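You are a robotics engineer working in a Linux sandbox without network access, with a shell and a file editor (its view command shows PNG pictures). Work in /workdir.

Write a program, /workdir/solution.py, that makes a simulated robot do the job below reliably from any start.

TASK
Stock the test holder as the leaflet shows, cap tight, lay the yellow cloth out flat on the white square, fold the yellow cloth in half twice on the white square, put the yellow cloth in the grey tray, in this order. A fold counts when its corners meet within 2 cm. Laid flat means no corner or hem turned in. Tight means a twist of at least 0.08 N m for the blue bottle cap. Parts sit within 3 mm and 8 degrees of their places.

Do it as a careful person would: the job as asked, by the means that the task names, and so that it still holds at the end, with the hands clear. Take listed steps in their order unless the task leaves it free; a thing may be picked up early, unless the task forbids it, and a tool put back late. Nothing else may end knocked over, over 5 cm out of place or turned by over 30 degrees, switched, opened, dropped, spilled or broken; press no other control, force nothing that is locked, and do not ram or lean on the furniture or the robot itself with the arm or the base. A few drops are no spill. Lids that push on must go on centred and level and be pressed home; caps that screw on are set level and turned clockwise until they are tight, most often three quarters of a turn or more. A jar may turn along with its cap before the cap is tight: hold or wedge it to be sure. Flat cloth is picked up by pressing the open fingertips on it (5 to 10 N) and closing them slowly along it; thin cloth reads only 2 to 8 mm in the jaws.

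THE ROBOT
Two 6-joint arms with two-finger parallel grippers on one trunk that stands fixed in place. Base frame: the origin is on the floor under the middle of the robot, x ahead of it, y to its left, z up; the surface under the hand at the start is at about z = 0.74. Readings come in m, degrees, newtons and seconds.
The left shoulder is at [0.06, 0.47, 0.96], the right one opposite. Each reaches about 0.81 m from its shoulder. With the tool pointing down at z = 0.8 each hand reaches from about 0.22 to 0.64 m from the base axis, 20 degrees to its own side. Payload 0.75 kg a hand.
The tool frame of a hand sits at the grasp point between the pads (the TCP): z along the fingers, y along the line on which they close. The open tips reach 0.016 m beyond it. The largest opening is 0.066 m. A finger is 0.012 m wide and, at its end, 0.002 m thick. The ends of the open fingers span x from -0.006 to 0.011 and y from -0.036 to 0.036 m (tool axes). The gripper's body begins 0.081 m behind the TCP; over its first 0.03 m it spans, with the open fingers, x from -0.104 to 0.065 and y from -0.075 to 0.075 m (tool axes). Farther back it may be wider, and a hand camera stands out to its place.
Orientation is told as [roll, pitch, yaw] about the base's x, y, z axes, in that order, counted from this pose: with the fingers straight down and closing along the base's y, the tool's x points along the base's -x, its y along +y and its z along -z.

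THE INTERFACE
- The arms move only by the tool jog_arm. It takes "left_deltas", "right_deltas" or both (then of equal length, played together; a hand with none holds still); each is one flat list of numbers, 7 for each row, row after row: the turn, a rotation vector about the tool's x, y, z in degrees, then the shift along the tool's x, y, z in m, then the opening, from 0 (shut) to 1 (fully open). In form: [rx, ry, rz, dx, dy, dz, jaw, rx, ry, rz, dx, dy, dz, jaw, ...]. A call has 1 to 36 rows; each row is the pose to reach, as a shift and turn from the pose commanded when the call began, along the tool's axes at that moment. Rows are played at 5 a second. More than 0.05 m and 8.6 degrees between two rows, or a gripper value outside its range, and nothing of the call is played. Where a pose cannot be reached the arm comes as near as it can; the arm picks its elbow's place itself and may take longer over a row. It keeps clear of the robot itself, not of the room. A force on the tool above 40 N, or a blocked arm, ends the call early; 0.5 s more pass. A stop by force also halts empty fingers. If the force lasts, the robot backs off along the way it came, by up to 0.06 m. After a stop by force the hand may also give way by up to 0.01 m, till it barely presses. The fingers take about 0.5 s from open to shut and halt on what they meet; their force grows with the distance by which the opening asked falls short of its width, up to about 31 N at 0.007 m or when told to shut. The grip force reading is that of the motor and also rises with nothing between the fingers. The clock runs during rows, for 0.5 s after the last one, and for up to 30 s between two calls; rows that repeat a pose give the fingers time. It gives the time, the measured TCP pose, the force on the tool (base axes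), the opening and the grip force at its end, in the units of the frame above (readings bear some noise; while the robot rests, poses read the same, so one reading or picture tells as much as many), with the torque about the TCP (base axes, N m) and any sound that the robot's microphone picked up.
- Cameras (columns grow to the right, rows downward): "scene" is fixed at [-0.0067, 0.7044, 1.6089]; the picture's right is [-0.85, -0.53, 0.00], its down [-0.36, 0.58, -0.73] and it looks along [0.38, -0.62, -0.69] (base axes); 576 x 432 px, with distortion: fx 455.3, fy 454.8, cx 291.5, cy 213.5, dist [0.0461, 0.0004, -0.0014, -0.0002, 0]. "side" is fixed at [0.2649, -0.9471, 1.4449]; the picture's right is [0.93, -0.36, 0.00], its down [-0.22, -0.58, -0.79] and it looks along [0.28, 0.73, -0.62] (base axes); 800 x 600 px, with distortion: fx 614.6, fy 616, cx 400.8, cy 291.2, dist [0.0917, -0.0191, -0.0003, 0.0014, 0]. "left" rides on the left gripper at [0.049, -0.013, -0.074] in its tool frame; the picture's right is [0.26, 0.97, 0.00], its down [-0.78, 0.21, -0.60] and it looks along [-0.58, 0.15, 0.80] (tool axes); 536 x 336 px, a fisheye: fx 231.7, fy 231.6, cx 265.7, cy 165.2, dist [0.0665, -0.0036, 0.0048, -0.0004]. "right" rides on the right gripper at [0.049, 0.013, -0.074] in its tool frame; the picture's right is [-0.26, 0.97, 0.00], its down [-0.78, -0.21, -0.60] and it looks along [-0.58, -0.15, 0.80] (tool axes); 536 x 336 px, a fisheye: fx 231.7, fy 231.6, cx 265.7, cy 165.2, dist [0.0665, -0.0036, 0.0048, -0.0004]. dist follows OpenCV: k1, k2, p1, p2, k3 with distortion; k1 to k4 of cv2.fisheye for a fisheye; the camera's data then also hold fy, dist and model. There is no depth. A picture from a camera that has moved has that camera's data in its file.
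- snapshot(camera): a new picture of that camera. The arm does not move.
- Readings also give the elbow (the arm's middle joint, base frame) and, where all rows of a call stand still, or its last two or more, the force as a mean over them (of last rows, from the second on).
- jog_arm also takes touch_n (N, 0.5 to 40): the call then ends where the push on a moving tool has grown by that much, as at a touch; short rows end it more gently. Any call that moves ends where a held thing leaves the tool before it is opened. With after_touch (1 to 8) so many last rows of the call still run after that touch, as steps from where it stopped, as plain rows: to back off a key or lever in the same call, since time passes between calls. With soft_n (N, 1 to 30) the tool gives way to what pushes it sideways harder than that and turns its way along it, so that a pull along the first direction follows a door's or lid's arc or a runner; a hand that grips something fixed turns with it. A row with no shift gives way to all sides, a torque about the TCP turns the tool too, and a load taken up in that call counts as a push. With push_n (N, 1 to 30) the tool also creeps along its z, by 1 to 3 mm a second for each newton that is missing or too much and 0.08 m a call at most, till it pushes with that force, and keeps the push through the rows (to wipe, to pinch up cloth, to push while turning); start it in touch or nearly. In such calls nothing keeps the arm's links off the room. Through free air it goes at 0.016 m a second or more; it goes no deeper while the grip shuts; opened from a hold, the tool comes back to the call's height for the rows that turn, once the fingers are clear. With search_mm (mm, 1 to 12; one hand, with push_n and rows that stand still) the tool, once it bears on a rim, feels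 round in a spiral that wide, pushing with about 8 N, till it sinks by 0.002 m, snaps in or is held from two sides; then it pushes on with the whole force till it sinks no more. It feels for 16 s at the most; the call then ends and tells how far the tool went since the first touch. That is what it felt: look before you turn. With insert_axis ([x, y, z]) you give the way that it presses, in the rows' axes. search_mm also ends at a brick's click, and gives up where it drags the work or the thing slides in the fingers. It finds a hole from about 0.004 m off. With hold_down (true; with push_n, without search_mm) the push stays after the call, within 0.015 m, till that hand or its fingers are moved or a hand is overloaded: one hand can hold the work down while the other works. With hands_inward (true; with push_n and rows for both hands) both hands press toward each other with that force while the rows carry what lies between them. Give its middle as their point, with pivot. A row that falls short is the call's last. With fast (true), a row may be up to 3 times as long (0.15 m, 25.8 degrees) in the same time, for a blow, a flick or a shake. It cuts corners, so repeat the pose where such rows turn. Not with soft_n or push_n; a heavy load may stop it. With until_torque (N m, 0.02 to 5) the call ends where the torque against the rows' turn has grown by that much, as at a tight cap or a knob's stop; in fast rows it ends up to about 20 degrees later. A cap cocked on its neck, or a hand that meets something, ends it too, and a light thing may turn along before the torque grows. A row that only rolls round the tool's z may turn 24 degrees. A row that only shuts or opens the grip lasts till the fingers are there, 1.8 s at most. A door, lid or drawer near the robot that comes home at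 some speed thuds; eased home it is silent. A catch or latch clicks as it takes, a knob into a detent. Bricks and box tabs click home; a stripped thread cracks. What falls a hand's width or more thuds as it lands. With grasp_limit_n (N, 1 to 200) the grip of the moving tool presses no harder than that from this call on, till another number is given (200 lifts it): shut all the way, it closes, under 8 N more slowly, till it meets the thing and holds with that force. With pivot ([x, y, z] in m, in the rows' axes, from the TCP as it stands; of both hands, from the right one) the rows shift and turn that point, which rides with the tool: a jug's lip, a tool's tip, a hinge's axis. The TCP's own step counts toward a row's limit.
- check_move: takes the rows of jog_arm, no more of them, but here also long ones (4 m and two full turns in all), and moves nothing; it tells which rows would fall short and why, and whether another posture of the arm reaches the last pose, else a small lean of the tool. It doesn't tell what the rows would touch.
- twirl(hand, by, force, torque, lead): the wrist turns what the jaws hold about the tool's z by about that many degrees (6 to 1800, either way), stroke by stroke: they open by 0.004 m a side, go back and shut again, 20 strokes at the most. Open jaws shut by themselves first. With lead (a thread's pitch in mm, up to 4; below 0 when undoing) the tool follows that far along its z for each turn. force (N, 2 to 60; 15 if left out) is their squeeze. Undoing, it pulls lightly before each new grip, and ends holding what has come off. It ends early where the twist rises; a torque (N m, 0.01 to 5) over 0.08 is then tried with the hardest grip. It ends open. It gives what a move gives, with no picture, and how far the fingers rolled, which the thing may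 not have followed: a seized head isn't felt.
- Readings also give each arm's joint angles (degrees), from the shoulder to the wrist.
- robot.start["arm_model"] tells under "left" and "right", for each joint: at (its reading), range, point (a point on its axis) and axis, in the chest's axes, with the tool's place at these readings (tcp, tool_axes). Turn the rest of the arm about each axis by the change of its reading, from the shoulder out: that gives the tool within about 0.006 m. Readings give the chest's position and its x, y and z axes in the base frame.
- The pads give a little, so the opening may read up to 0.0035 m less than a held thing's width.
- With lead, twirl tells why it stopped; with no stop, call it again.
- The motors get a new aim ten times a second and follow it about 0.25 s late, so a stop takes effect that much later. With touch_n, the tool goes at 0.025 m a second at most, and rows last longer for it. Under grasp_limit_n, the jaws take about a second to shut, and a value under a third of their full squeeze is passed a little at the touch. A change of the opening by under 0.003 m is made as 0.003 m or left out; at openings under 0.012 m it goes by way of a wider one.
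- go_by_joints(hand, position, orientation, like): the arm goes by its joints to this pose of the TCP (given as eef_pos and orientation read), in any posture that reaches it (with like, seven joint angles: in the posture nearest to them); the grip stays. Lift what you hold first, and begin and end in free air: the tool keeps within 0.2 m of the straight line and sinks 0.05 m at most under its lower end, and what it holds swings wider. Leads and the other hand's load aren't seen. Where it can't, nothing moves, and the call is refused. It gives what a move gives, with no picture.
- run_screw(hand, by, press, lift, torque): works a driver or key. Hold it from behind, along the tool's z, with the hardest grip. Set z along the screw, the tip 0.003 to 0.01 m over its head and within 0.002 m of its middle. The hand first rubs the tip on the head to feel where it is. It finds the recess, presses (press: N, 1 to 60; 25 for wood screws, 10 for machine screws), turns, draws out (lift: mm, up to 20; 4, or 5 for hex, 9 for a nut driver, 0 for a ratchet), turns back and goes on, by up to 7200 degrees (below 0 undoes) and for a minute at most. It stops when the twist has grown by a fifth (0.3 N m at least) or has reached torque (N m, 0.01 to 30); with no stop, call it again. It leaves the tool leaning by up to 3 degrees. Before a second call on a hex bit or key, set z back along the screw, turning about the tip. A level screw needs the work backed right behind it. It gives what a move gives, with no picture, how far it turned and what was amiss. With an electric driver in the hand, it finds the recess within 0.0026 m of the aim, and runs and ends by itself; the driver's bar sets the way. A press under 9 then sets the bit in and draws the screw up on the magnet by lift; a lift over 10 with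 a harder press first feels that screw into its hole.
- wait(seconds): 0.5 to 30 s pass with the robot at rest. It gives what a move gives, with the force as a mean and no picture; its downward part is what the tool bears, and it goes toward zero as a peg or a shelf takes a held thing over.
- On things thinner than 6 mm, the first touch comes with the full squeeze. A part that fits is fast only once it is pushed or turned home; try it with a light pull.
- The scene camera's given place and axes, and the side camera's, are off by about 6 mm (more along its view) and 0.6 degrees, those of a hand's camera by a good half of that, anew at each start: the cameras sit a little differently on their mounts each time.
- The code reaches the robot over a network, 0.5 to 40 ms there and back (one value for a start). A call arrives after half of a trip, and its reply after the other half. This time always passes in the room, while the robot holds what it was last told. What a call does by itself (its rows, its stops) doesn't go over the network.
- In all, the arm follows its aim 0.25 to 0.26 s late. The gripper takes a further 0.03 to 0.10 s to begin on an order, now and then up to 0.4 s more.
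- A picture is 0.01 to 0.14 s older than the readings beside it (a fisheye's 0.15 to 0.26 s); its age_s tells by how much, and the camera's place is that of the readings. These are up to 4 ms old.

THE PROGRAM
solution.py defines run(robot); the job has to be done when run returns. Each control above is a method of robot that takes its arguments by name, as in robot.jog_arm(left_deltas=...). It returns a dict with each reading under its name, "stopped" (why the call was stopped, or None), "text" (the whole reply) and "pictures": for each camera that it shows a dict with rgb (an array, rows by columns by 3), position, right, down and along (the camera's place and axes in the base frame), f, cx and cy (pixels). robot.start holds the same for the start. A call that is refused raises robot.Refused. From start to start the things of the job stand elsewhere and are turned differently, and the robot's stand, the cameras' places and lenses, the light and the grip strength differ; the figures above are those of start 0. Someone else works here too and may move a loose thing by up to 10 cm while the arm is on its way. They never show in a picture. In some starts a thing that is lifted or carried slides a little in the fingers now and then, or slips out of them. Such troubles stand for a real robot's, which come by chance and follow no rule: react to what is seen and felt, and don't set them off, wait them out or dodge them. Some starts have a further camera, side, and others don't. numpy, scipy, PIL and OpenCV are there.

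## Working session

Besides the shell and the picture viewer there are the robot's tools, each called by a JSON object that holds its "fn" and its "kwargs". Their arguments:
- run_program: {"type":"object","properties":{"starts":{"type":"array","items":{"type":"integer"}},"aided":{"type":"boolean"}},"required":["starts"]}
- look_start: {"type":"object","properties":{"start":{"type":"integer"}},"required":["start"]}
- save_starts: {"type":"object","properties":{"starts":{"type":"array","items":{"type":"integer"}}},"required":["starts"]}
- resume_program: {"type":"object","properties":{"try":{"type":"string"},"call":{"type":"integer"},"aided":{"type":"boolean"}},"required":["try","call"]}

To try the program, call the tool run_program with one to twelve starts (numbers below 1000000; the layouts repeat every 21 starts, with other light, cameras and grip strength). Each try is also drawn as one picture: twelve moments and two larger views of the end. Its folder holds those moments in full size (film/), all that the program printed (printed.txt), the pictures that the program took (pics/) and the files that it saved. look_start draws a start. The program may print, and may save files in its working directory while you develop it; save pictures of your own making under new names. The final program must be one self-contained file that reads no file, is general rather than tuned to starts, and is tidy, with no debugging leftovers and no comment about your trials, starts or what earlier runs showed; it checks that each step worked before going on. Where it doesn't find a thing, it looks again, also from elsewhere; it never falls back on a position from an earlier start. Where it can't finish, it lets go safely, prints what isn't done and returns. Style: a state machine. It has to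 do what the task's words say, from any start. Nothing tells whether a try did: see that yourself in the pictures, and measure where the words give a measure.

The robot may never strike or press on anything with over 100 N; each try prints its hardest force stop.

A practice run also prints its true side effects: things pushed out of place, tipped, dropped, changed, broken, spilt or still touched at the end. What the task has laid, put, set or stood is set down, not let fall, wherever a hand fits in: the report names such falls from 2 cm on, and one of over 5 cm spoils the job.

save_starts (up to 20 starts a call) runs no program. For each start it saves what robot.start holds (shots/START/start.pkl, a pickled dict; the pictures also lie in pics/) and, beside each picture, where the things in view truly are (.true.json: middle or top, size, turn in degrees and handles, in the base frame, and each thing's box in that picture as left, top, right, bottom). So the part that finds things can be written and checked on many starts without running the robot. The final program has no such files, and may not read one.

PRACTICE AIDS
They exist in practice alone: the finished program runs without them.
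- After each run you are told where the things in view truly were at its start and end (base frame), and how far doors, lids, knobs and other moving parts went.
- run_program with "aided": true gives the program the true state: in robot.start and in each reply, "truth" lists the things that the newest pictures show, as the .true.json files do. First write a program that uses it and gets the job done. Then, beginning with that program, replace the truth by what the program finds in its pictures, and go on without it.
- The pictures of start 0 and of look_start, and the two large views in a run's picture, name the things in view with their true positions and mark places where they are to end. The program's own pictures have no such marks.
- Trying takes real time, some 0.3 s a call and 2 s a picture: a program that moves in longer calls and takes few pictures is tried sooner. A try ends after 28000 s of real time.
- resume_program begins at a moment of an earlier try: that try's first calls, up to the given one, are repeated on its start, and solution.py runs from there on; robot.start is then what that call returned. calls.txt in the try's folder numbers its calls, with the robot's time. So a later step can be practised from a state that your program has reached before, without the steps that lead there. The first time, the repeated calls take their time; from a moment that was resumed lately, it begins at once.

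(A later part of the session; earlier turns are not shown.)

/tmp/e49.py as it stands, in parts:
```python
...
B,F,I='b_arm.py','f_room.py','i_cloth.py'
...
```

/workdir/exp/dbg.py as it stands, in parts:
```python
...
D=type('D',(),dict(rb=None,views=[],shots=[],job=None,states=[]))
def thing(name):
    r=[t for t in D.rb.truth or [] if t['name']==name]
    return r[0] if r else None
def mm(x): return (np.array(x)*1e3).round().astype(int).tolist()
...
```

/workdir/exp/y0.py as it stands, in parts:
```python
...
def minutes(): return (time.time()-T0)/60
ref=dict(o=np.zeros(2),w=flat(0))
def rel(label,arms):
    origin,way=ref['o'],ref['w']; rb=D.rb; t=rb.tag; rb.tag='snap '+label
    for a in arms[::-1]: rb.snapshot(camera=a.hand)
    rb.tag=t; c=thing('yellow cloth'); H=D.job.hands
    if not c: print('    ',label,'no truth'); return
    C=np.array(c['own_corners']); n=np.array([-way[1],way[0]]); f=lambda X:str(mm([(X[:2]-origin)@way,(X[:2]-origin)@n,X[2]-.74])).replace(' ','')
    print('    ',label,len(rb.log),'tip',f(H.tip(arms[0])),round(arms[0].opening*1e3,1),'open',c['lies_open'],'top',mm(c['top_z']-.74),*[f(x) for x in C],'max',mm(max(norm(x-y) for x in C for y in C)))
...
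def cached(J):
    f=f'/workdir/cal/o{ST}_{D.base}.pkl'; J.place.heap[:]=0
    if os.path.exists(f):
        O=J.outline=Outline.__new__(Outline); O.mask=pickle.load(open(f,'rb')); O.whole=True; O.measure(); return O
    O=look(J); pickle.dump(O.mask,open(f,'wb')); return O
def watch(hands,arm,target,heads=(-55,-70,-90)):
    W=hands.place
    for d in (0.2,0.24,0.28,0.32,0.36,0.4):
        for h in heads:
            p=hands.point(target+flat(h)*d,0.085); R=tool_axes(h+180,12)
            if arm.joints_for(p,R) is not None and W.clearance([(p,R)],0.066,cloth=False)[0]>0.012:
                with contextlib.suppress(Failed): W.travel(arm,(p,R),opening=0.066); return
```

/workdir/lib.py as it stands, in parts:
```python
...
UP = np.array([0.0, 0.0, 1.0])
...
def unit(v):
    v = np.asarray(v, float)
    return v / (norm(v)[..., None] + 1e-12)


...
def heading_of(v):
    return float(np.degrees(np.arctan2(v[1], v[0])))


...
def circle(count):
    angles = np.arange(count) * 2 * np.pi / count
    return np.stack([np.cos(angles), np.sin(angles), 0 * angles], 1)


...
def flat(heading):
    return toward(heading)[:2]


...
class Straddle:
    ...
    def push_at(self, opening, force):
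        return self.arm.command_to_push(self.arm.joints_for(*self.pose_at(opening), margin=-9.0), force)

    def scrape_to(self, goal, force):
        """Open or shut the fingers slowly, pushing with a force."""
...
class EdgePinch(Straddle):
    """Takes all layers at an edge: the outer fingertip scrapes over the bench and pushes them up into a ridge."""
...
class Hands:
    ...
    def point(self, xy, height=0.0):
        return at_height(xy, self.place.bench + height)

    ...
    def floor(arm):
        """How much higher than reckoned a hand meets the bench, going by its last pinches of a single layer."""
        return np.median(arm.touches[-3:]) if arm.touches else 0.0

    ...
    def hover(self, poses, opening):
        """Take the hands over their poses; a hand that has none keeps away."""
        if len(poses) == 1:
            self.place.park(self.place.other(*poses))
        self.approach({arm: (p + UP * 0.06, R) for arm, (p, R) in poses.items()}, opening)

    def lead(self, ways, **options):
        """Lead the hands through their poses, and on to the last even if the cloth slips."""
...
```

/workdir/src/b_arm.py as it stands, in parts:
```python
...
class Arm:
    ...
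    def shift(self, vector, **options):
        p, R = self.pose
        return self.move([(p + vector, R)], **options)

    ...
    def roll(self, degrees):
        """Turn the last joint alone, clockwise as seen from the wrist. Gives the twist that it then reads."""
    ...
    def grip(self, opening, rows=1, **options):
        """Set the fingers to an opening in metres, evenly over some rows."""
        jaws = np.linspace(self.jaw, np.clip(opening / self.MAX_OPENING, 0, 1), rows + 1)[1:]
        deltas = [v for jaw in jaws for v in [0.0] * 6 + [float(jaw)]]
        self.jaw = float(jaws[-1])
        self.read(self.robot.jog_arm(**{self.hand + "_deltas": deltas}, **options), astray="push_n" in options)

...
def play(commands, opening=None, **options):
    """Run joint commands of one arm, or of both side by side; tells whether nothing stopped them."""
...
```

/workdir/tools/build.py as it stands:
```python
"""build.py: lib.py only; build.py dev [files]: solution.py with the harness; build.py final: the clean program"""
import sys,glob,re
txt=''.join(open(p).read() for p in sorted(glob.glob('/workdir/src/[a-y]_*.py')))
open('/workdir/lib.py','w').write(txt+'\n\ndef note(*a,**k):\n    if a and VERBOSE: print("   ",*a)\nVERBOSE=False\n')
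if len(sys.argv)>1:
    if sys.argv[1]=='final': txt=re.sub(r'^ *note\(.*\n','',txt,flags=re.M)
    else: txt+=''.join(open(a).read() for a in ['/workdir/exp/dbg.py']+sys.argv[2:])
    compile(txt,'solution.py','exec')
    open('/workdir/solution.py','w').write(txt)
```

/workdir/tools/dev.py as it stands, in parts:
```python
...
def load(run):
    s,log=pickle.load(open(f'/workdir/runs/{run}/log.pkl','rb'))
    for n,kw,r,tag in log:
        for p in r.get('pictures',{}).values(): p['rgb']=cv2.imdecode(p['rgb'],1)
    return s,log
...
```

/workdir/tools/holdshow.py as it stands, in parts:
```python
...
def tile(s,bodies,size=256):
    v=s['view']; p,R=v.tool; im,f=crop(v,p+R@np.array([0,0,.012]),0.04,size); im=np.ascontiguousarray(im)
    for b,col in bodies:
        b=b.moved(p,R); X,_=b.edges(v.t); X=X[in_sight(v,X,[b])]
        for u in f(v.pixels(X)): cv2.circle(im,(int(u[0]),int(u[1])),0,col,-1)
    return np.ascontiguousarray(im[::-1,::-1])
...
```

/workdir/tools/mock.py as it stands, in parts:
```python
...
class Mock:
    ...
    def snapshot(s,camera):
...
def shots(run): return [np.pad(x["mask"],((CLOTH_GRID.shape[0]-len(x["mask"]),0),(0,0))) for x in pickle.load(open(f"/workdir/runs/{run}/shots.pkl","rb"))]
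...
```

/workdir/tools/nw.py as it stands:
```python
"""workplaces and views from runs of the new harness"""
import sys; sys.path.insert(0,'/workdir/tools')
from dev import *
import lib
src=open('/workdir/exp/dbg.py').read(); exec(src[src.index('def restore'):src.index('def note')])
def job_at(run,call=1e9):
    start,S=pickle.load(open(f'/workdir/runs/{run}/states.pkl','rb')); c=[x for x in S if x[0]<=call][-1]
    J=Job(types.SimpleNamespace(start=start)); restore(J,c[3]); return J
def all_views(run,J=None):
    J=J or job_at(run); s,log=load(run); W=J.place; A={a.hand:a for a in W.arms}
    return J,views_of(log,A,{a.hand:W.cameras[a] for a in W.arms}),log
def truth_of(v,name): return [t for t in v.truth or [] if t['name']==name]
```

```bash
cd /workdir; python3 tools/cz.py 4 0.11 4 048_start47:343 048_start80:307 048_start59:245; which gcc cc g++ clang tcc; python3 -c "import mujoco" ; python3 -c "import numba"; cat /tmp/ep.py
```

```text
import sys; sys.path.insert(0,'/workdir/tools')
from nw import *
for run in sys.argv[1:]:
    J=job_at(run); W=J.place; s,log=pickle.load(open(f'/workdir/runs/{run}/log.pkl','rb')); truth=None; done=-99
    for k,(n,kw,r,tag) in enumerate(log):
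        if r.get('truth'):
            t=[t for t in r['truth'] if t['name']=='yellow cloth']
            if t: truth=t[0]
        if n=='jog_arm' and tag in('fold_again','stow') and k>done+12:
            for a in W.arms:
                d=kw.get(a.hand+'_deltas')
                if d and len(d)==7 and abs(d[-1]*66-45)<0.5 and d[5]>0.004:
                    done=k; a.read(r); p,R=a.pose; T=[p+R@(Hands.TIP+[0,sg*(a.opening/2+.001),0]) for sg in (1,-1)]; C=np.array(truth['own_corners'])
                    if tag=='fold_again':
                        T.sort(key=lambda t:-t[1]); C=C[np.argsort(-C[:,1])[:2]]
                        j=k+1
                        while log[j][0]!='jog_arm' or log[j][1].get(a.hand+'_deltas',[1])[-1]>0: j+=1
                        while log[j+1][0]=='jog_arm' and log[j+1][1][a.hand+'_deltas'][-1]==0 and np.abs(log[j+1][1][a.hand+'_deltas']).max()<1e-9: j+=1
                        z=(T[0][2]-W.bench-abs(R[2,0])*.00425)
                        out=[x for x in open(f'/workdir/runs/{run}/out.txt') if 'released' in x and abs(int(x.split()[1])-k)<40]
                        print(run[4:],k,'drop %.2f z %.1f'%((T[1][2]-T[0][2])*1e3,z*1e3),'lean',round(angle_between(R[:,2],-UP)),'corners-outer',[((c-T[0])*1e3)[:2].round().astype(int).tolist()+[round((c[2]-.74)*1e3)] for c in C],'open',log[j][2][a.hand+'_opening'],'|',out[0].split('top')[1].strip().replace(', ',',').replace('corners','') if out else '')which: no gcc in (/usr/local/sbin:/usr/local/bin:/usr/sbin:/usr/bin:/sbin:/bin)
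which: no cc in (/usr/local/sbin:/usr/local/bin:/usr/sbin:/usr/bin:/sbin:/bin)
which: no g++ in (/usr/local/sbin:/usr/local/bin:/usr/sbin:/usr/bin:/sbin:/bin)
which: no clang in (/usr/local/sbin:/usr/local/bin:/usr/sbin:/usr/bin:/sbin:/bin)
which: no tcc in (/usr/local/sbin:/usr/local/bin:/usr/sbin:/usr/bin:/sbin:/bin)
Traceback (most recent call last):
  File "<string>", line 1, in <module>
    import numba
ModuleNotFoundError: No module named 'numba'
```

View /workdir/view/b.png

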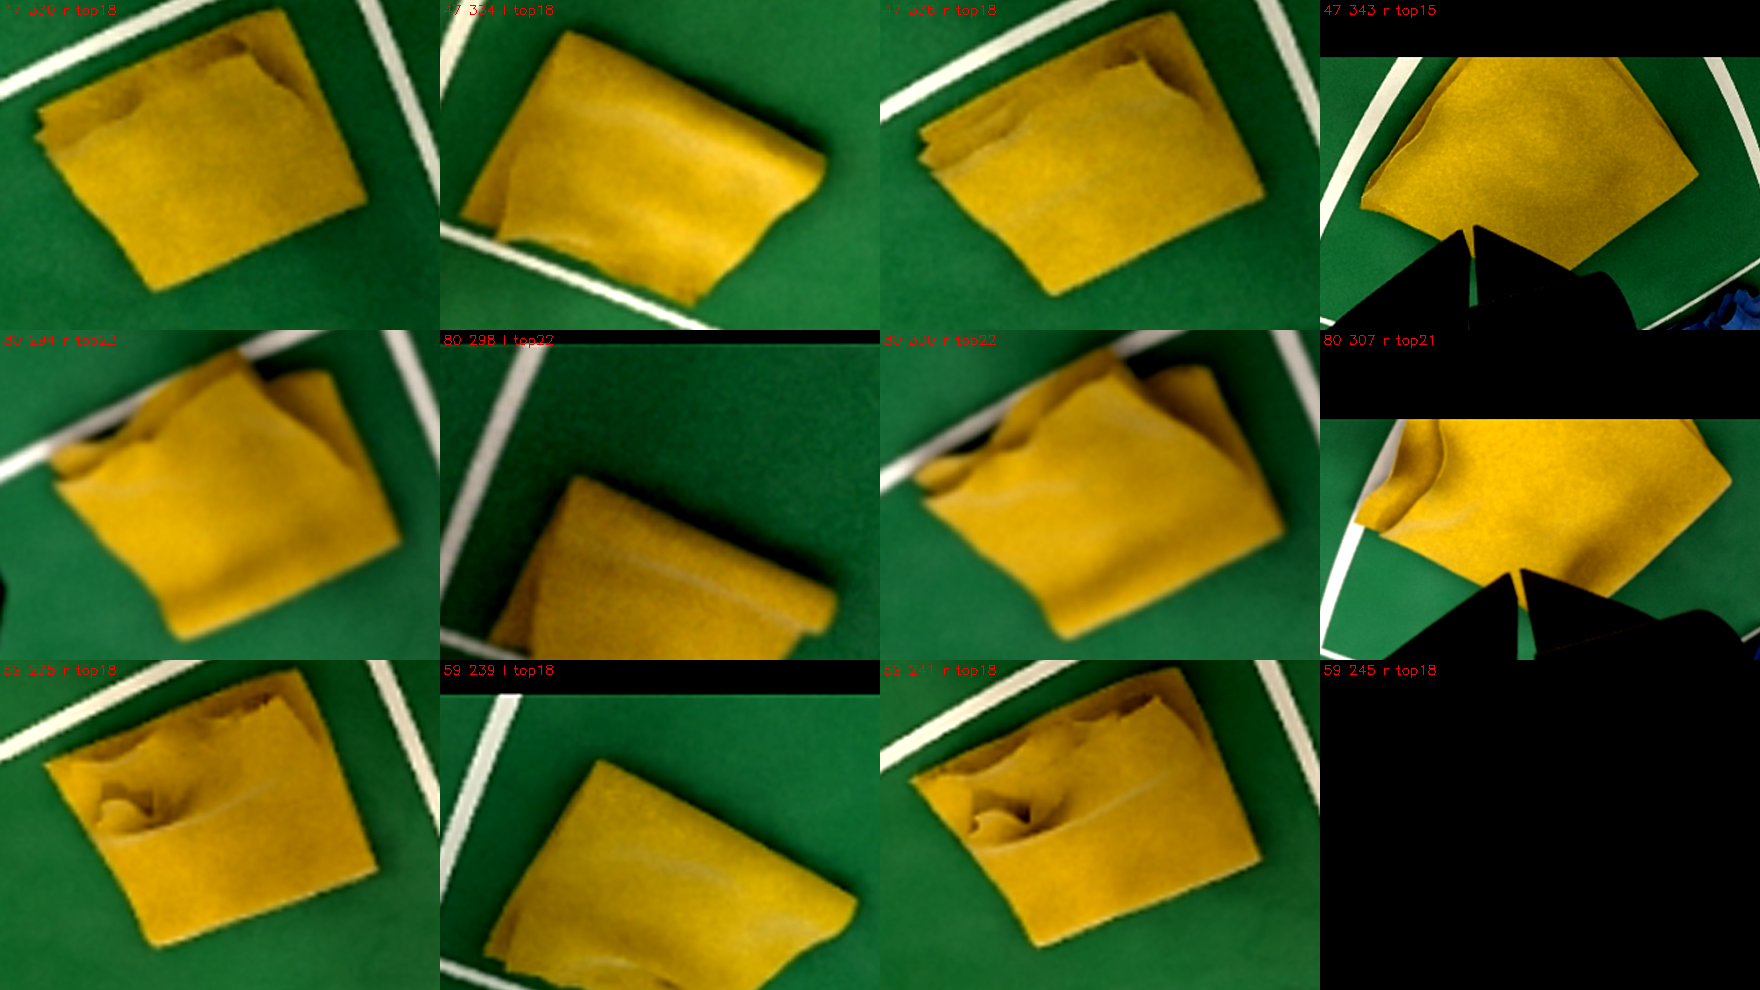

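```bash
cd /workdir; cat > /tmp/tr.py <<'E'
import sys,pickle,numpy as np
for run in sys.argv[1:]:
    S=pickle.load(open(f'/workdir/runs/{run}/shots.pkl','rb'))
    for s in S:
        t=s['true']
        if t: print(run[4:],s['call'],'area %.2f'%s['area'],'open',t['lies_open'],'top %.1f'%((t['top_z']-.74)*1e3),'cz',[round((c[2]-.74)*1e3,1) for c in t['own_corners']])
print(t)
E
python3 /tmp/tr.py 048_start38 048_start47 048_start59 048_start80 048_start62 | cut -c1-900
```

```text
start38 71 area 0.25 open 0.26 top 62.0 cz [1.0, 1.0, 1.0, 0.0]
start38 95 area 0.57 open 0.56 top 37.0 cz [1.0, 1.0, 1.0, 7.0]
start38 128 area 1.04 open 1.0 top 7.0 cz [1.0, 1.0, 1.0, 1.0]
start38 160 area 0.94 open 0.92 top 16.0 cz [1.0, 1.0, 1.0, 1.0]
start38 192 area 1.04 open 1.0 top 6.0 cz [1.0, 2.0, 1.0, 1.0]
start38 210 area 1.04 open 1.0 top 4.0 cz [1.0, 2.0, 1.0, 1.0]
start38 237 area 0.54 open 0.53 top 6.0 cz [1.0, 1.0, 2.0, 1.0]
start38 272 area 0.33 open 0.34 top 26.0 cz [1.0, 1.0, 3.0, 12.0]
start38 319 area 0.35 open 0.36 top 48.0 cz [2.0, 0.0, 1.0, 1.0]
start38 351 area 0.75 open 0.72 top 31.0 cz [4.0, 1.0, 1.0, 1.0]
start38 383 area 0.83 open 0.8 top 28.0 cz [1.0, 1.0, 1.0, 1.0]
start38 426 area 0.99 open 0.95 top 13.0 cz [1.0, 1.0, 1.0, 10.0]
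start38 455 area 1.06 open 1.0 top 8.0 cz [1.0, 2.0, 1.0, 8.0]
start47 71 area 0.31 open 0.32 top 64.0 cz [1.0, 8.0, 1.0, 1.0]
start47 97 area 0.40 open 0.4 top 39.0 cz [1.0, 1.0, 1.0, 8.0]
start47 131 area 0.77 open 0.75 top 30.0 cz [1.0, 1.0, 1.0, 6.0]
start47 165 area 1.03 open 0.99 top 12.0 cz [11.0, 2.0, 1.0, 1.0]
start47 199 area 0.92 open 0.9 top 31.0 cz [10.0, 1.0, 1.0, 1.0]
start47 231 area 1.00 open 0.96 top 13.0 cz [7.0, 1.0, 13.0, 1.0]
start47 260 area 1.02 open 0.99 top 11.0 cz [1.0, 1.0, 2.0, 1.0]
start47 279 area 1.04 open 1.0 top 5.0 cz [1.0, 1.0, 1.0, 1.0]
start47 301 area 0.54 open 0.53 top 5.0 cz [1.0, 1.0, 2.0, 1.0]
start47 336 area 0.28 open 0.28 top 18.0 cz [9.0, 1.0, 4.0, 11.0]
start47 355 area 0.27 open 0.26 top 15.0 cz [11.0, 1.0, 2.0, 11.0]
start47 386 area 0.24 open 0.24 top 31.0 cz [10.0, 1.0, 2.0, 11.0]
start47 410 area 0.31 open 0.32 top 49.0 cz [7.0, 1.0, 2.0, 11.0]
start47 434 area 0.43 open 0.43 top 31.0 cz [6.0, 1.0, 1.0, 7.0]
start47 463 area 0.67 open 0.66 top 32.0 cz [1.0, 1.0, 8.0, 0.0]
start59 71 area 0.25 open 0.26 top 62.0 cz [1.0, 1.0, 1.0, 0.0]
start59 97 area 0.61 open 0.6 top 53.0 cz [1.0, 1.0, 1.0, 1.0]
start59 129 area 0.89 open 0.86 top 31.0 cz [4.0, 1.0, 1.0, 1.0]
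start59 159 area 1.06 open 1.0 top 11.0 cz [1.0, 2.0, 1.0, 1.0]
start59 184 area 1.01 open 0.97 top 14.0 cz [1.0, 2.0, 1.0, 2.0]
start59 206 area 0.53 open 0.52 top 13.0 cz [2.0, 1.0, 1.0, 2.0]
start59 241 area 0.26 open 0.27 top 18.0 cz [4.0, 18.0, 1.0, 2.0]
start59 271 area 0.37 open 0.35 top 37.0 cz [5.0, 12.0, 1.0, 16.0]
start59 290 area 0.15 open 0.17 top 65.0 cz [1.0, 1.0, 3.0, 1.0]
start59 316 area 0.23 open 0.24 top 35.0 cz [1.0, 16.0, 2.0, 0.0]
start59 349 area 0.49 open 0.49 top 30.0 cz [1.0, 20.0, 1.0, 18.0]
start59 378 area 0.90 open 0.83 top 28.0 cz [1.0, 6.0, 9.0, 10.0]
start59 408 area 1.06 open 1.0 top 13.0 cz [5.0, 1.0, 5.0, 11.0]
start59 427 area 1.04 open 0.98 top 12.0 cz [1.0, 1.0, 4.0, 11.0]
start59 445 area 1.03 open 0.95 top 15.0 cz [1.0, 1.0, 5.0, 11.0]
start80 70 area 0.25 open 0.26 top 62.0 cz [1.0, 1.0, 1.0, 0.0]
start80 94 area 0.35 open 0.36 top 45.0 cz [1.0, 1.0, 1.0, 4.0]
start80 124 area 0.64 open 0.62 top 39.0 cz [1.0, 1.0, 1.0, 1.0]
start80 161 area 0.80 open 0.74 top 27.0 cz [1.0, 1.0, 2.0, 1.0]
start80 195 area 1.05 open 1.0 top 7.0 cz [1.0, 1.0, 1.0, 1.0]
start80 219 area 1.05 open 1.0 top 8.0 cz [1.0, 1.0, 1.0, 1.0]
start80 243 area 1.04 open 0.99 top 8.0 cz [1.0, 1.0, 1.0, 1.0]
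start80 265 area 0.53 open 0.51 top 12.0 cz [5.0, 1.0, 1.0, 6.0]
start80 300 area 0.28 open 0.27 top 22.0 cz [10.0, 1.0, 1.0, 13.0]
start80 319 area 0.28 open 0.27 top 21.0 cz [10.0, 1.0, 1.0, 11.0]
start80 343 area 0.30 open 0.3 top 45.0 cz [5.0, 1.0, 1.0, 10.0]
start80 380 area 0.41 open 0.4 top 29.0 cz [9.0, 3.0, 14.0, 1.0]
start80 412 area 0.39 open 0.39 top 29.0 cz [20.0, 3.0, 13.0, 1.0]
start80 444 area 0.50 open 0.48 top 32.0 cz [19.0, 3.0, 12.0, 1.0]
start80 479 area 0.83 open 0.79 top 23.0 cz [1.0, 1.0, 2.0, 1.0]
start62 72 area 0.26 open 0.28 top 56.0 cz [1.0, 1.0, 1.0, 1.0]
start62 96 area 0.42 open 0.43 top 40.0 cz [1.0, 2.0, 1.0, 1.0]
start62 129 area 0.68 open 0.67 top 34.0 cz [1.0, 6.0, 1.0, 1.0]
start62 169 area 0.66 open 0.65 top 29.0 cz [1.0, 2.0, 1.0, 1.0]
start62 202 area 0.91 open 0.87 top 24.0 cz [5.0, 16.0, 1.0, 1.0]
start62 239 area 0.97 open 0.93 top 15.0 cz [6.0, 2.0, 1.0, 1.0]
start62 272 area 0.92 open 0.89 top 16.0 cz [3.0, 1.0, 1.0, 1.0]
start62 305 area 0.97 open 0.93 top 22.0 cz [2.0, 10.0, 1.0, 1.0]
start62 337 area 1.05 open 0.99 top 9.0 cz [5.0, 8.0, 3.0, 2.0]
start62 362 area 1.04 open 1.0 top 10.0 cz [3.0, 10.0, 1.0, 2.0]
start62 384 area 0.54 open 0.53 top 11.0 cz [6.0, 11.0, 1.0, 1.0]
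start62 419 area 0.35 open 0.36 top 32.0 cz [4.0, 6.0, 1.0, 1.0]
start62 451 area 0.36 open 0.36 top 38.0 cz [3.0, 2.0, 1.0, 1.0]
start62 483 area 0.68 open 0.66 top 29.0 cz [1.0, 15.0, 2.0, 1.0]
{'name': 'yellow cloth', 'centre': [0.414, 0.042, 0.745], 'corners': [[0.288, -0.072, 0.741], [0.506, -0.052, 0.741], [0.531, 0.109, 0.751], [0.302, 0.133, 0.746]], 'top_z': 0.769, 'own_corners': [[0.288, -0.072, 0.741], [0.303, 0.092, 0.755], [0.515, 0.057, 0.742], [0.506, -0.052, 0.741]], 'lies_open': 0.66}
```

```bash
mkdir -p /workdir/twin && cd /workdir/twin && cat > tw.py <<'E'
"""My own rough practice model: a 13x13 cloth and two pairs of fingers."""
import mujoco, numpy as np, cv2, time, itertools
from scipy.spatial.transform import Rotation as Rot, Slerp
norm=lambda v:np.linalg.norm(v,axis=-1); UP=np.array([0,0,1.]); N=13; S=.25
FING=[(16,-4.25,4.25,0,2),(10,-6.25,5.25,0.0,4),(-36,-25,16,3,23.5),(-52,-32,25,5,26)]
def model(E=2e4,mass=.012,r=.0007,mu_t=1.0,mu_c=0.5,mu_f=1.5,dt=.002,it=30,solver='CG'):
    mesh=lambda s:' '.join(f'{x/1e3} {s*y/1e3} {(z-16)/1e3}' for z,a,b,c,d in FING for x in(a,b) for y in(c,d))
    hand=lambda h:f'''<body name="{h}" gravcomp="1"><inertial pos="0 0 -.05" mass="1" diaginertia=".005 .005 .005"/>
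      {''.join(f'<joint name="{h}{k}" type="slide" axis="{a}" damping="60"/>' for k,a in enumerate(('1 0 0','0 1 0','0 0 1')))}
      <joint name="{h}b" type="ball" damping="1.5"/>
      {''.join(f'<body gravcomp="1"><inertial pos="0 0 0" mass=".3" diaginertia="1e-4 1e-4 1e-4"/><joint name="{h}f{k}" type="slide" axis="0 {s} 0" damping="80" range="0 .034"/><geom type="mesh" mesh="f{k}" friction="{mu_f}" priority="2" solref=".004 1" solimp=".99 .999 .001" contype="2" conaffinity="1"/></body>' for k,s in enumerate((1,-1)))}
      </body>'''
    return mujoco.MjModel.from_xml_string(f'''<mujoco><option timestep="{dt}" integrator="implicitfast" solver="{solver}" iterations="{it}" tolerance="1e-8" jacobian="sparse" cone="pyramidal"/><size memory="200M"/>
    <asset><mesh name="f0" vertex="{mesh(1)}"/><mesh name="f1" vertex="{mesh(-1)}"/></asset>
    <worldbody><geom type="plane" size="2 2 .1" friction="{mu_t}" priority="1" solref=".004 1" solimp=".99 .999 .001" contype="1" conaffinity="1"/>
    {hand('l')}{hand('r')}
    <flexcomp name="c" type="grid" count="{N} {N} 1" spacing="{S/(N-1)} {S/(N-1)} .02" dim="2" radius="{r}" mass="{mass}" pos="0 0 {r}">
     <edge equality="true" solref=".004 1" solimp=".98 .999 .001"/><elasticity young="{E}" poisson="0" thickness=".001" elastic2d="bend" damping="0.002"/>
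     <contact selfcollide="auto" internal="false" friction="{mu_c}" solref=".004 1" solimp=".99 .999 .001" contype="1" conaffinity="1"/></flexcomp>
    </worldbody></mujoco>''')
def axes(closing,lean=0,tilt=0):
    """fingers down; closing along a heading; lean about the closing axis; tilt raises the finger at +closing"""
    y=np.array([np.cos(np.radians(closing)),np.sin(np.radians(closing)),0]); z=-UP; R=np.stack([np.cross(y,z),y,z],1)
    return Rot.from_rotvec(np.cross(y,UP)*np.radians(tilt)).as_matrix()@Rot.from_rotvec(y*np.radians(lean)).as_matrix()@R
class Sim:
    def __init__(s,**k):
        s.m=model(**k); s.d=mujoco.MjData(s.m); s.tri=s.m.flex_elem.reshape(-1,3); s.frames=[]
        s.cmd=[[np.array([0,y,.4]),axes(90),.046] for y in(.3,-.3)]; s.q0=18; s.v0=16
        for h in(0,1): s.put(h,*s.cmd[h])
    def put(s,h,p,R,o):
        s.cmd[h]=[np.array(p,float),R,o]; s.d.qpos[9*h:9*h+9]=np.r_[p,np.roll(Rot.from_matrix(R).as_quat(),1),o/2,o/2]; s.d.qvel[8*h:8*h+8]=0; mujoco.mj_forward(s.m,s.d)
    @property
    def X(s): return s.d.flexvert_xpos.copy()
    def setX(s,X):
        s.d.qpos[18:]=0; mujoco.mj_forward(s.m,s.d); s.d.qpos[18:]=(X-s.X).ravel(); s.d.qvel[:]=0; mujoco.mj_forward(s.m,s.d)
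    def tip(s,h): return s.d.qpos[9*h:9*h+3].copy()
    def opening(s,h): return s.d.qpos[9*h+7:9*h+9].sum()
    def go(s,T,l=None,r=None):
        """l, r = (tip, R, opening), None entries stay"""
        n=max(int(T/s.m.opt.timestep),1); u=(np.arange(n)+1)/n; tr=[]; d=s.d
        for h,g in enumerate((l,r)):
            a=s.cmd[h]; b=[x if y is None else y for x,y in zip(a,g or (None,)*3)]; b[0]=np.array(b[0],float); s.cmd[h]=b
            tr.append((a[0]+u[:,None]*(b[0]-a[0]),np.roll(Slerp([0,1],Rot.from_matrix([a[1],b[1]]))(u).as_quat(),1,1).copy(),a[2]+u*(b[2]-a[2])))
        e=np.zeros(3); f=d.qfrc_applied; q=d.qpos
        for k in range(n):
            for h,(P,Q,O) in enumerate(tr):
                f[8*h:8*h+3]=(P[k]-q[9*h:9*h+3])*[1500,1500,500]; mujoco.mju_subQuat(e,Q[k],q[9*h+3:9*h+7]); f[8*h+3:8*h+6]=40*e
                a,b=q[9*h+7],q[9*h+8]; g=min(max(4400*((O[k] if O[k]>0 else -.007)-a-b),-31),31); c=8000*(a-b); f[8*h+6]=g-c; f[8*h+7]=g+c
            mujoco.mj_step(s.m,d)
        if d.warning[mujoco.mjtWarning.mjWARN_BADQACC].number: raise RuntimeError('unstable')
    def corners(s): return s.X[[0,N-1,N*(N-1),N*N-1]]
    def share(s):
        im=np.zeros((700,700),np.uint8); X=s.X[:,:2]; P=((X-X.mean(0))*2e3+350)*8
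        for t in P[s.tri].astype(np.int32): cv2.fillConvexPoly(im,t,1,8,3)
        return im.sum()/501**2
    def draw(s,az,el,size=330,half=.17,c=None):
        X=s.X; c=X.mean(0) if c is None else c; az,el=np.radians([az,el]); f=np.array([np.cos(az)*np.cos(el),np.sin(az)*np.cos(el),-np.sin(el)]); rt=np.array([np.sin(az),-np.cos(az),0]); M=np.stack([rt,np.cross(f,rt),f],1)
        k=size/2/half; V=(X-c)@M*k+[size/2,size/2,0]; im=np.full((size,size,3),(60,90,60),np.uint8); Z=np.full((size,size),1e9)
        def tri(T,col,edge):
            lo=np.clip(np.floor(T[:,:2].min(0)).astype(int),0,size); hi=np.clip(np.ceil(T[:,:2].max(0)).astype(int)+1,0,size); A=np.c_[T[:,:2],np.ones(3)]
            if (hi<=lo).any() or abs(np.linalg.det(A))<1e-3: return
            u,v=np.meshgrid(np.arange(lo[0],hi[0]),np.arange(lo[1],hi[1])); B=np.stack([u,v,u*0+1],-1)@np.linalg.inv(A); z=B@T[:,2]; sl=np.s_[lo[1]:hi[1],lo[0]:hi[0]]
            ok=(B.min(-1)>-1e-6)&(z<Z[sl]); Z[sl][ok]=z[ok]; im[sl][ok]=np.array(col)*np.where(B.min(-1)[ok]<edge,.75,1)[:,None]
        for t in s.tri:
            n=np.cross(X[t[1]]-X[t[0]],X[t[2]]-X[t[0]]); n/=norm(n); tri(V[t],np.array((40,210,250) if n@f<0 else (250,170,90))*(.5+.5*abs(n@[.3,.4,.87])),.04)
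        for g in range(1,s.m.ngeom):
            me=s.m.geom_dataid[g]; P=s.m.mesh_vert[s.m.mesh_vertadr[me]:][:s.m.mesh_vertnum[me]]@s.d.geom_xmat[g].reshape(3,3).T+s.d.geom_xpos[g]
            cv2.polylines(im,[cv2.convexHull(((P-c)@M*k+size/2)[:,:2].astype(np.int32))],True,(0,0,0),1)
        for i in(0,N-1,N*(N-1),N*N-1): cv2.circle(im,tuple(V[i,:2].astype(int).tolist()),2,(0,0,255),-1)
        return im
    def shot(s,label,az=0,el=89.9,**k):
        im=s.draw(az,el,**k); cv2.putText(im,label,(3,12),0,.42,(255,255,255),1); s.frames.append(im)
    def info(s): C=s.corners(); return 'share %.3f top %.0f '%(s.share(),s.X[:,2].max()*1e3)+str((C*1e3).round().astype(int).tolist()).replace(' ','')+' max %.0f'%(max(norm(a-b) for a in C for b in C)*1e3)
def sheet(frames,cols,name):
    frames=frames+[frames[0]*0]*(-len(frames)%cols); cv2.imwrite(f'/workdir/view/{name}.png',np.vstack([np.hstack(frames[k:k+cols]) for k in range(0,len(frames),cols)]))
def folded(s,n=1):
    X=s.X; X[:,2]=.001
    g=np.linspace(-S/2,S/2,N); X[:,0],X[:,1]=np.repeat(g,N),np.tile(g,N)
    up=X[:,0]<-1e-6; X[up,2]=.0028; X[abs(X[:,0])<1e-6,2]=.0019; X[up,0]*=-1
    s.setX(X); s.go(.6)
E
cat > t0.py <<'E'
from tw import *
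import sys
for k in (dict(),dict(solver='Newton',it=8)):
    s=Sim(**k); t=time.time(); s.go(.3); print(s.info(),time.time()-t); t=time.time(); folded(s); print(s.info(),time.time()-t,s.d.ncon,s.d.solver_niter[0])
E
timeout 200 python3 t0.py
```

```text
WARNING: Nan, Inf or huge value in QACC at DOF 32. The simulation is unstable. Time = 0.0380.

Traceback (most recent call last):
  File "/workdir/twin/t0.py", line 4, in <module>
    s=Sim(**k); t=time.time(); s.go(.3); print(s.info(),time.time()-t); t=time.time(); folded(s); print(s.info(),time.time()-t,s.d.ncon,s.d.solver_niter[0])
                               ~~~~^^^^
  File "/workdir/twin/tw.py", line 50, in go
    if d.warning[mujoco.mjtWarning.mjWARN_BADQACC].number: raise RuntimeError('unstable')
                                                           ^^^^^^^^^^^^^^^^^^^^^^^^^^^^^^
RuntimeError: unstable
```

```bash
cd /workdir/twin && sed -i 's/ damping="0.002"//' tw.py && cat > t0.py <<'E'
from tw import *
import sys
for k in (dict(),dict(solver='Newton',it=8),dict(E=2e3),dict(dt=.001)):
  try:
    s=Sim(**k); t=time.time(); s.go(.3); print(k,s.info(),time.time()-t); t=time.time(); folded(s); print(s.info(),time.time()-t,s.d.ncon,s.d.solver_niter[0])
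  except RuntimeError as e: print(k,e)
E
timeout 250 python3 t0.py
```

```text
{} unstable
{'solver': 'Newton', 'it': 8} share 1.000 top 1 [[-125,-125,1],[-125,125,1],[125,-125,1],[125,125,1]] max 354 0.3109395503997803
share 0.501 top 3 [[125,-125,2],[125,125,2],[125,-125,1],[125,125,1]] max 250 6.982463359832764 100 8
{'E': 2000.0} unstable
{'dt': 0.001} unstableWARNING: Nan, Inf or huge value in QACC at DOF 77. The simulation is unstable. Time = 0.0380.

WARNING: Nan, Inf or huge value in QACC at DOF 355. The simulation is unstable. Time = 0.0360.

WARNING: Nan, Inf or huge value in QACC at DOF 278. The simulation is unstable. Time = 0.0530.
```

```bash
cd /workdir; rm -rf twin; python3 /tmp/ep.py 048_start38 048_start47 048_start59 048_start62 048_start80 $(ls runs | grep -E '^04[567]_') 2>&1 | cut -c1-230; python3 tools/cz.py 4 0.13 4 048_start38:272 048_start62:419
```

```text
start38 240 drop 1.21 z -0.6 lean 2 corners-outer [[62, -9, 1], [63, -13, 1]] open 0.0112 | 35  [-166,87,1] [1,69,1] [-1,71,3] [-7,57,14] max 168
start47 304 drop 1.31 z 0.9 lean 5 corners-outer [[50, -6, 1], [51, -8, 1]] open 0.0106 | 17  [-19,65,13] [-2,59,1] [-5,58,4] [-10,64,12] max 22
start59 209 drop 1.26 z -0.9 lean 2 corners-outer [[56, -15, 1], [56, -18, 2]] open 0.0029 | 27  [2,59,13] [-23,45,27] [3,66,1] [-3,62,2] max 42
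start62 387 drop 1.26 z 0.1 lean 3 corners-outer [[51, -17, 1], [50, -19, 11]] open 0.0029 | 34  [-10,71,3] [-20,33,7] [-177,79,1] [5,57,1] max 184
start80 268 drop 0.68 z -6.0 lean 2 corners-outer [[62, -15, 5], [65, -17, 6]] open 0.0021 | 20  [8,72,13] [0,63,1] [-1,64,1] [18,71,12] max 23
start11 481 drop 1.20 z 0.7 lean 2 corners-outer [[49, -8, 1], [51, -12, 1]] open 0.0037 | 
start13 712 drop 1.26 z -0.5 lean 3 corners-outer [[47, -8, 5], [47, -11, 1]] open 0.0043 | 
start16 560 drop 1.24 z 0.1 lean 3 corners-outer [[24, -2, 7], [40, -10, 1]] open 0.0022 | 
start20 460 drop 1.30 z 0.2 lean 3 corners-outer [[52, -12, 1], [49, -16, 8]] open 0.0102 | 
start23 496 drop 1.37 z -0.3 lean 9 corners-outer [[47, -13, 4], [46, -18, 4]] open 0.0036 | 23  [-8,25,20] [1,41,1] [2,36,10] [6,34,22] max 26
start34 421 drop 1.02 z -0.6 lean 5 corners-outer [[49, -9, 1], [49, -10, 5]] open 0.0057 | 16  [-8,43,12] [-6,48,14] [-11,50,14] [1,47,1] max 18
start38 256 drop 1.12 z -1.9 lean 2 corners-outer [[63, -13, 1], [63, -16, 2]] open 0.0038 | 22  [-31,56,21] [3,59,1] [2,59,2] [-10,61,17] max 40
start39 511 drop 1.27 z -0.5 lean 3 corners-outer [[53, -13, 5], [51, -15, 3]] open 0.0133 | 30  [-148,59,1] [-2,46,1] [5,41,1] [17,45,6] max 166
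start41 297 drop 1.28 z -0.4 lean 3 corners-outer [[51, -14, 2], [51, -15, 1]] open 0.0102 | 20  [5,45,2] [-6,36,14] [6,44,1] [-1,46,1] max 19
start42 386 drop 1.16 z -1.3 lean 7 corners-outer [[57, -13, 9], [58, -14, 1]] open 0.0038 | 25  [2,54,6] [-30,53,25] [5,52,2] [0,53,2] max 42
Traceback (most recent call last):
  File "/tmp/ep.py", line 4, in <module>
    J=job_at(run); W=J.place; s,log=pickle.load(open(f'/workdir/runs/{run}/log.pkl','rb')); truth=None; done=-99
  File "/workdir/tools/nw.py", line 7, in job_at
    start,S=pickle.load(open(f'/workdir/runs/{run}/states.pkl','rb')); c=[x for x in S if x[0]<=call][-1]
                                                                         ~~~~~~~~~~~~~~~~~~~~~~~~~~~~^^^^
IndexError: list index out of range
```

View /workdir/view/b.png

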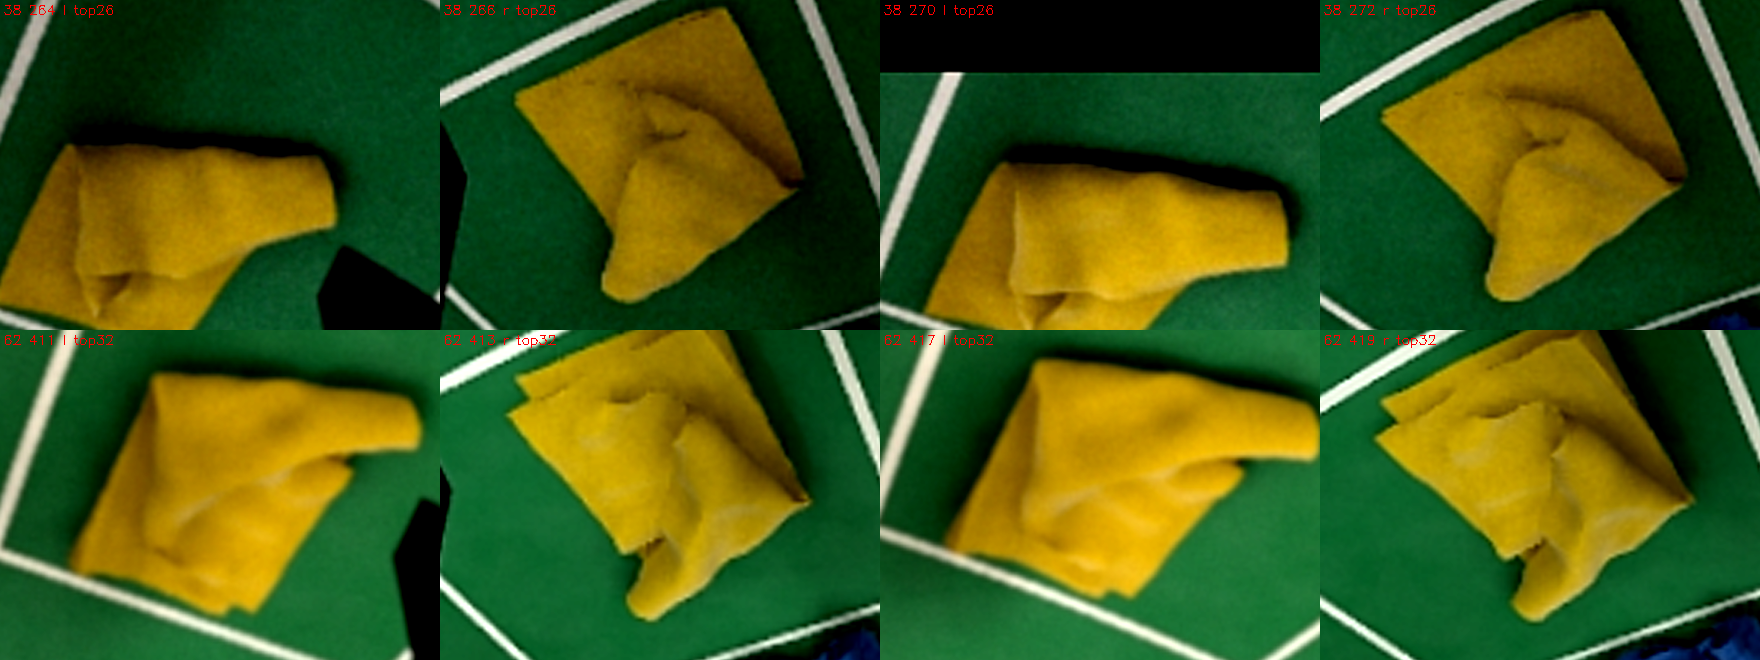

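```bash
cd /workdir; cat exp/dbg.py | head -120; cat > exp/y1.py <<'E'
def truth_edge(sign,aside=0.0):
    C=np.array(thing('yellow cloth')['own_corners'])[:,:2]; C=C[np.argsort(C[:,1])]; lo,hi=C[:2].mean(0),C[2:].mean(0); w=unit(lo-hi); n=np.array([-w[1],w[0]])
    return (hi if sign>0 else lo)-n*(0.0625-aside), heading_of(w*sign)
def snap(label,arms):
    rb=D.rb; t=rb.tag; rb.tag='snap '+label
    for a in arms: rb.snapshot(camera=a.hand)
    rb.tag=t
def EXP(J):
    H=J.hands; W=J.place; O=cached(J); arm=W.arms[0]; snap('first',W.arms); E=[truth_edge(1),truth_edge(-1)]
    for (edge,inward),inside,outside in zip(E,(0.024,0.046),(0.008,0.008)):
        EdgePinch.INSIDE,EdgePinch.OUTSIDE=inside,outside; ref.update(o=edge,w=flat(inward))
        P=min((EdgePinch(H,arm,edge,inward,s,0.0014) for s in (90,-90)),key=lambda p:p.cost)
        H.hover({arm:P.pose},P.span); watch(H,W.arms[1],edge,(-135,-150,-120,-45,-60,-90)); snap('hover',W.arms)
        H.shift({arm:P.pose},UP*0.004,step=0.015); play({arm:[P.push_at(P.span,-UP*P.PUSH)]}); snap('pressed',W.arms)
        for o in np.linspace(inside,0,5)[1:]:
            P.scrape_to(o,P.inward*P.DRAG-UP*P.PUSH); snap(f'o{arm.opening*1e3:.0f}',W.arms); print('   ',round(o*1e3),round(arm.opening*1e3,1),round(arm.squeeze,1),mm(H.tip(arm)-H.point(P.spot)))
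        arm.grip(0.0,rows=2); H.shift({arm:P.shut},UP*0.04+P.inward*0.02,step=0.012); rel('up',W.arms)
        H.shift({arm:P.shut},UP*0.004-P.inward*0.01,step=0.012); H.lead({arm:[(P.shut[0]+UP*0.01-P.inward*0.02,P.shut[1])]},opening=0.06); H.shift({arm:P.shut},UP*0.06); rel('left',W.arms)
    print('MIN',minutes())
E
python3 tools/build.py dev exp/y0.py exp/y1.py
```

```text
# ---- dev harness
import pickle, traceback, os, re, sys, time
np.set_printoptions(precision=3,suppress=True,linewidth=190,legacy='1.25') if int(np.__version__.split('.')[0])>1 else np.set_printoptions(precision=3,suppress=True,linewidth=190)
class Rec:
    def __init__(s,robot):
        s._r=robot; s.start=robot.start; s.Refused=robot.Refused; s.log=[]; s.tag=''; s.things={}; s.t=0; s.see(robot.start)
    def see(s,r):
        s.t=r.get('t',s.t)
        if r.get('truth') and r.get('pictures'): s.truth=r['truth']
    def __getattr__(s,name):
        if name=='truth': return None
        f=getattr(s._r,name)
        def call(**kw):
            try: r=f(**kw)
            except s.Refused as e:
                s.log.append((name,kw,{'refused':str(e)},s.tag)); raise
            q=dict(r); q['pictures']={c:{k:(cv2.imencode('.png',v)[1] if k=='rgb' else v) for k,v in p.items()} for c,p in r.get('pictures',{}).items()}
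            if name!='snapshot' and not q['pictures']: q.pop('truth',None)
            s.see(r); s.log.append((name,kw,q,s.tag)); return r
        return call
    def save(s): pickle.dump((s.start,s.log),open('log.pkl','wb'))
D=type('D',(),dict(rb=None,views=[],shots=[],job=None,states=[]))
def thing(name):
    r=[t for t in D.rb.truth or [] if t['name']==name]
    return r[0] if r else None
def mm(x): return (np.array(x)*1e3).round().astype(int).tolist()
def cloth_truth():
    c=thing('yellow cloth')
    if not c: return None
    C=np.array(c['own_corners']); d=sorted(norm(C[i]-C[j]) for i in range(4) for j in range(i)); e=sorted(norm((C[i]-C[j])[:2]) for i in range(4) for j in range(i))
    return 'open',c['lies_open'],'top',mm(c['top_z']-.74),'d3',mm(d),'dxy',mm(e),'z',mm(C[:,2]-.74)
def snapshot_job(job):
    """all that is needed to go on from here in a resumed run"""
    W=job.place; b=lambda x:(x.shape.name,x.foot,x.axis)
    return dict(x=W.estimate.x,cov=W.estimate.cov,bench=W.bench,clutter=W.clutter.astype(np.float16),heap=W.heap.astype(np.float16),bare=W.bare,fix=[(k.origin,k.axes) for k in (W.holder,W.tray,W.square)],
        loose=[b(x) for x in W.loose],seated=[W.goals.index(g) for g in W.seated],jaws=[a.jaw for a in W.arms],touches=[list(a.touches) for a in W.arms],commands=[(a.command,a.astray) for a in W.arms],tried=list(job.spreading.tried),sp={k:getattr(job.spreading,k) for k in ('steps','slides','was_flat')},overlap=job.overlap and dict(job.overlap.__dict__),
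        job={k:getattr(job,k) for k in ('cap_tight','stowed','folds','surveys','misses','cloth_looks','cloth_at','nudges')})
def restore(job,c):
    W=job.place; W.estimate.x,W.estimate.cov=c['x'],c['cov']; W.calibrated=True
    for a in W.arms: a.offsets=W.estimate[a.hand+' joints']
    for a,t in zip(W.arms,c.get('touches',[[],[]])): a.touches=list(t)
    W.bench,W.clutter,W.heap,W.bare=c['bench'],c['clutter'].astype(float),c['heap'].astype(float),c['bare']
    W.holder,W.tray,W.square=[k(*v) for k,v in zip((Holder,Tray,Square),c['fix'])]
    W.loose=[Body({s.name:s for s in GRIP_HEIGHT}[n],f_,a_) for n,f_,a_ in c['loose']]
    W.goals=W.holder.stock(); W.seated=[W.goals[k] for k in c['seated']]
    job.__dict__.update(c['job']); job.spreading=Spreading(job.hands); job.spreading.tried=list(c['tried']); job.spreading.__dict__.update(c.get('sp',{}))
    if c.get('overlap'): job.overlap=Overlap.__new__(Overlap); job.overlap.__dict__.update(c['overlap'])
def note(*a,views=None,state=None,fault=None,survey=None,carry=None,course=None,outline=None,job=None,snap=None):
    rb=D.rb
    if a: print('     ',*a)
    if views: D.views=views
    if state:
        rb.tag=state.__name__; J=state.__self__
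        if rb.tag in ('choose_part','inspect_cloth','survey') and J.spreading:
            D.states.append((len(rb.log)+D.base,round(rb.t,1),rb.tag,snapshot_job(J)))
    if fault: print('FAULT',len(rb.log)+D.base,[(a.hand[0],a.stopped[:70]) for a in D.job.place.arms if a.stopped]); (isinstance(fault,Failed) or traceback.print_exc(file=sys.stdout))
    if fault and not isinstance(fault,Failed): raise KeyboardInterrupt
    if survey:
        W=survey.place; print(len(rb.log)+D.base,rb.t,'SURVEY bench',round(W.bench,4),'sq',mm(W.square.origin[:2]),'aim',mm(survey.spreading.aim),'tray',mm(W.tray.origin[:2]),'seated',len(W.seated),' '.join(f"{b.shape.name}{mm(b.middle)}{round(angle_between(b.axis,UP)) or ''}" for b in W.loose).replace(', ',','))
    if carry:
        T=carry.transfer; print(len(rb.log)+D.base,rb.t,T.part.shape.name,T.arm.hand,mm(T.part.middle),'direct' if T.target is D.job.goal else mm(T.target.middle),'lean',[round(angle_between(x[1][:,2],-UP)) for x in (T.pick,T.place)],'askew',round(abs(90-angle_between(T.part.axis,T.pick[1][:,1]))))
    if course:
        C=course; print('  ',type(C).__name__,round(C.cost,1),[(p.arm.hand[0],mm(p.spot),round(wrap(p.heading))) for p in C.pinches],'turn',round(C.turn),'way',getattr(C,'way',''))
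        if D.shots: D.shots[-1]['marks']+=[(p.spot,p.heading) for p in C.pinches]
    if snap: t=rb.tag; rb.tag='snap'; rb.snapshot(camera=snap.hand); rb.tag=t
    if outline:
        O=outline; a=O.axis_near(0); W=job.place
        print(len(rb.log)+D.base,rb.t,'CLOTH',O.folds(False),round(O.share,2),'' if O.whole else 'PART',mm(O.centre),round(a),mm(O.widths(a)),mm(O.widths(a+90)),'gaps',mm(O.gaps),'sq',mm(np.abs(W.square.own(at_height(O.box,0))[:,:2]).max()),'tray',mm(np.abs(W.tray.own(at_height(O.box,0))[:,:2]).max()),'\n    true',*cloth_truth() or '')
        g=CLOTH_GRID; tot=np.zeros(g.shape+(3,)); w=np.zeros(g.shape)
        for v in D.views:
            seen,rgb=g.look(v,W.bench+.003); k=(0.3/norm(at_height(g.xy[seen],.74)-v.t))**8; tot[seen]+=rgb*k[:,None]; w[seen]+=k
        D.shots.append(dict(im=np.clip(tot/(w[...,None]+1e-9),0,255).astype(np.uint8),border=O.border,centre=O.centre,area=O.share,true=thing('yellow cloth'),call=len(rb.log)+D.base,marks=[],mask=O.mask))
    if state and os.path.exists('/workdir/exp/stop.txt'):
        try: stop=eval(open('/workdir/exp/stop.txt').read() or 'False',dict(globals(),J=state.__self__,S=state.__name__,t=rb.t))
        except Exception: stop=False
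        if stop: print('STOPPED'); raise KeyboardInterrupt
def run(robot):
    sys.stdout=open('out.txt','w',buffering=1); D.rb=rb=Rec(robot); D.base=0; st=int(re.search(r'start(\d+)',os.getcwd()).group(1))
    try:
        if robot.start['t']>1:
            import glob
            for f in sorted(glob.glob(f'/workdir/runs/*_start{st}/states.pkl'),reverse=True):
                start,S=pickle.load(open(f,'rb')); m=[x for x in S if abs(x[1]-robot.start['t'])<0.06]
                if m: break
            D.base,_,name,c=m[0]; rb.start=start; D.job=job=Job(rb); restore(job,c); r=rb.wait(seconds=0.5)
            for a,j,(cmd,astray) in zip(job.place.arms,c['jaws'],c['commands']): a.read(r); a.jaw,a.command,a.astray=j,cmd,astray
            print('RESUMED',f,name); first=getattr(job,name); survey=job.survey
            def once():
                del job.survey
                return EXP(job) if 'EXP' in globals() else first
            once.__self__=job; job.survey=once
        else: D.job=job=Job(rb)
        job.run()
    except BaseException: traceback.print_exc(file=sys.stdout,limit=0 if isinstance(sys.exc_info()[1],KeyboardInterrupt) else None)
    finally:
        print('END',len(rb.log)+D.base,rb.t); rb.save(); pickle.dump(D.shots,open('shots.pkl','wb')); pickle.dump((dict(rb.start),D.states),open('states.pkl','wb'))
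```

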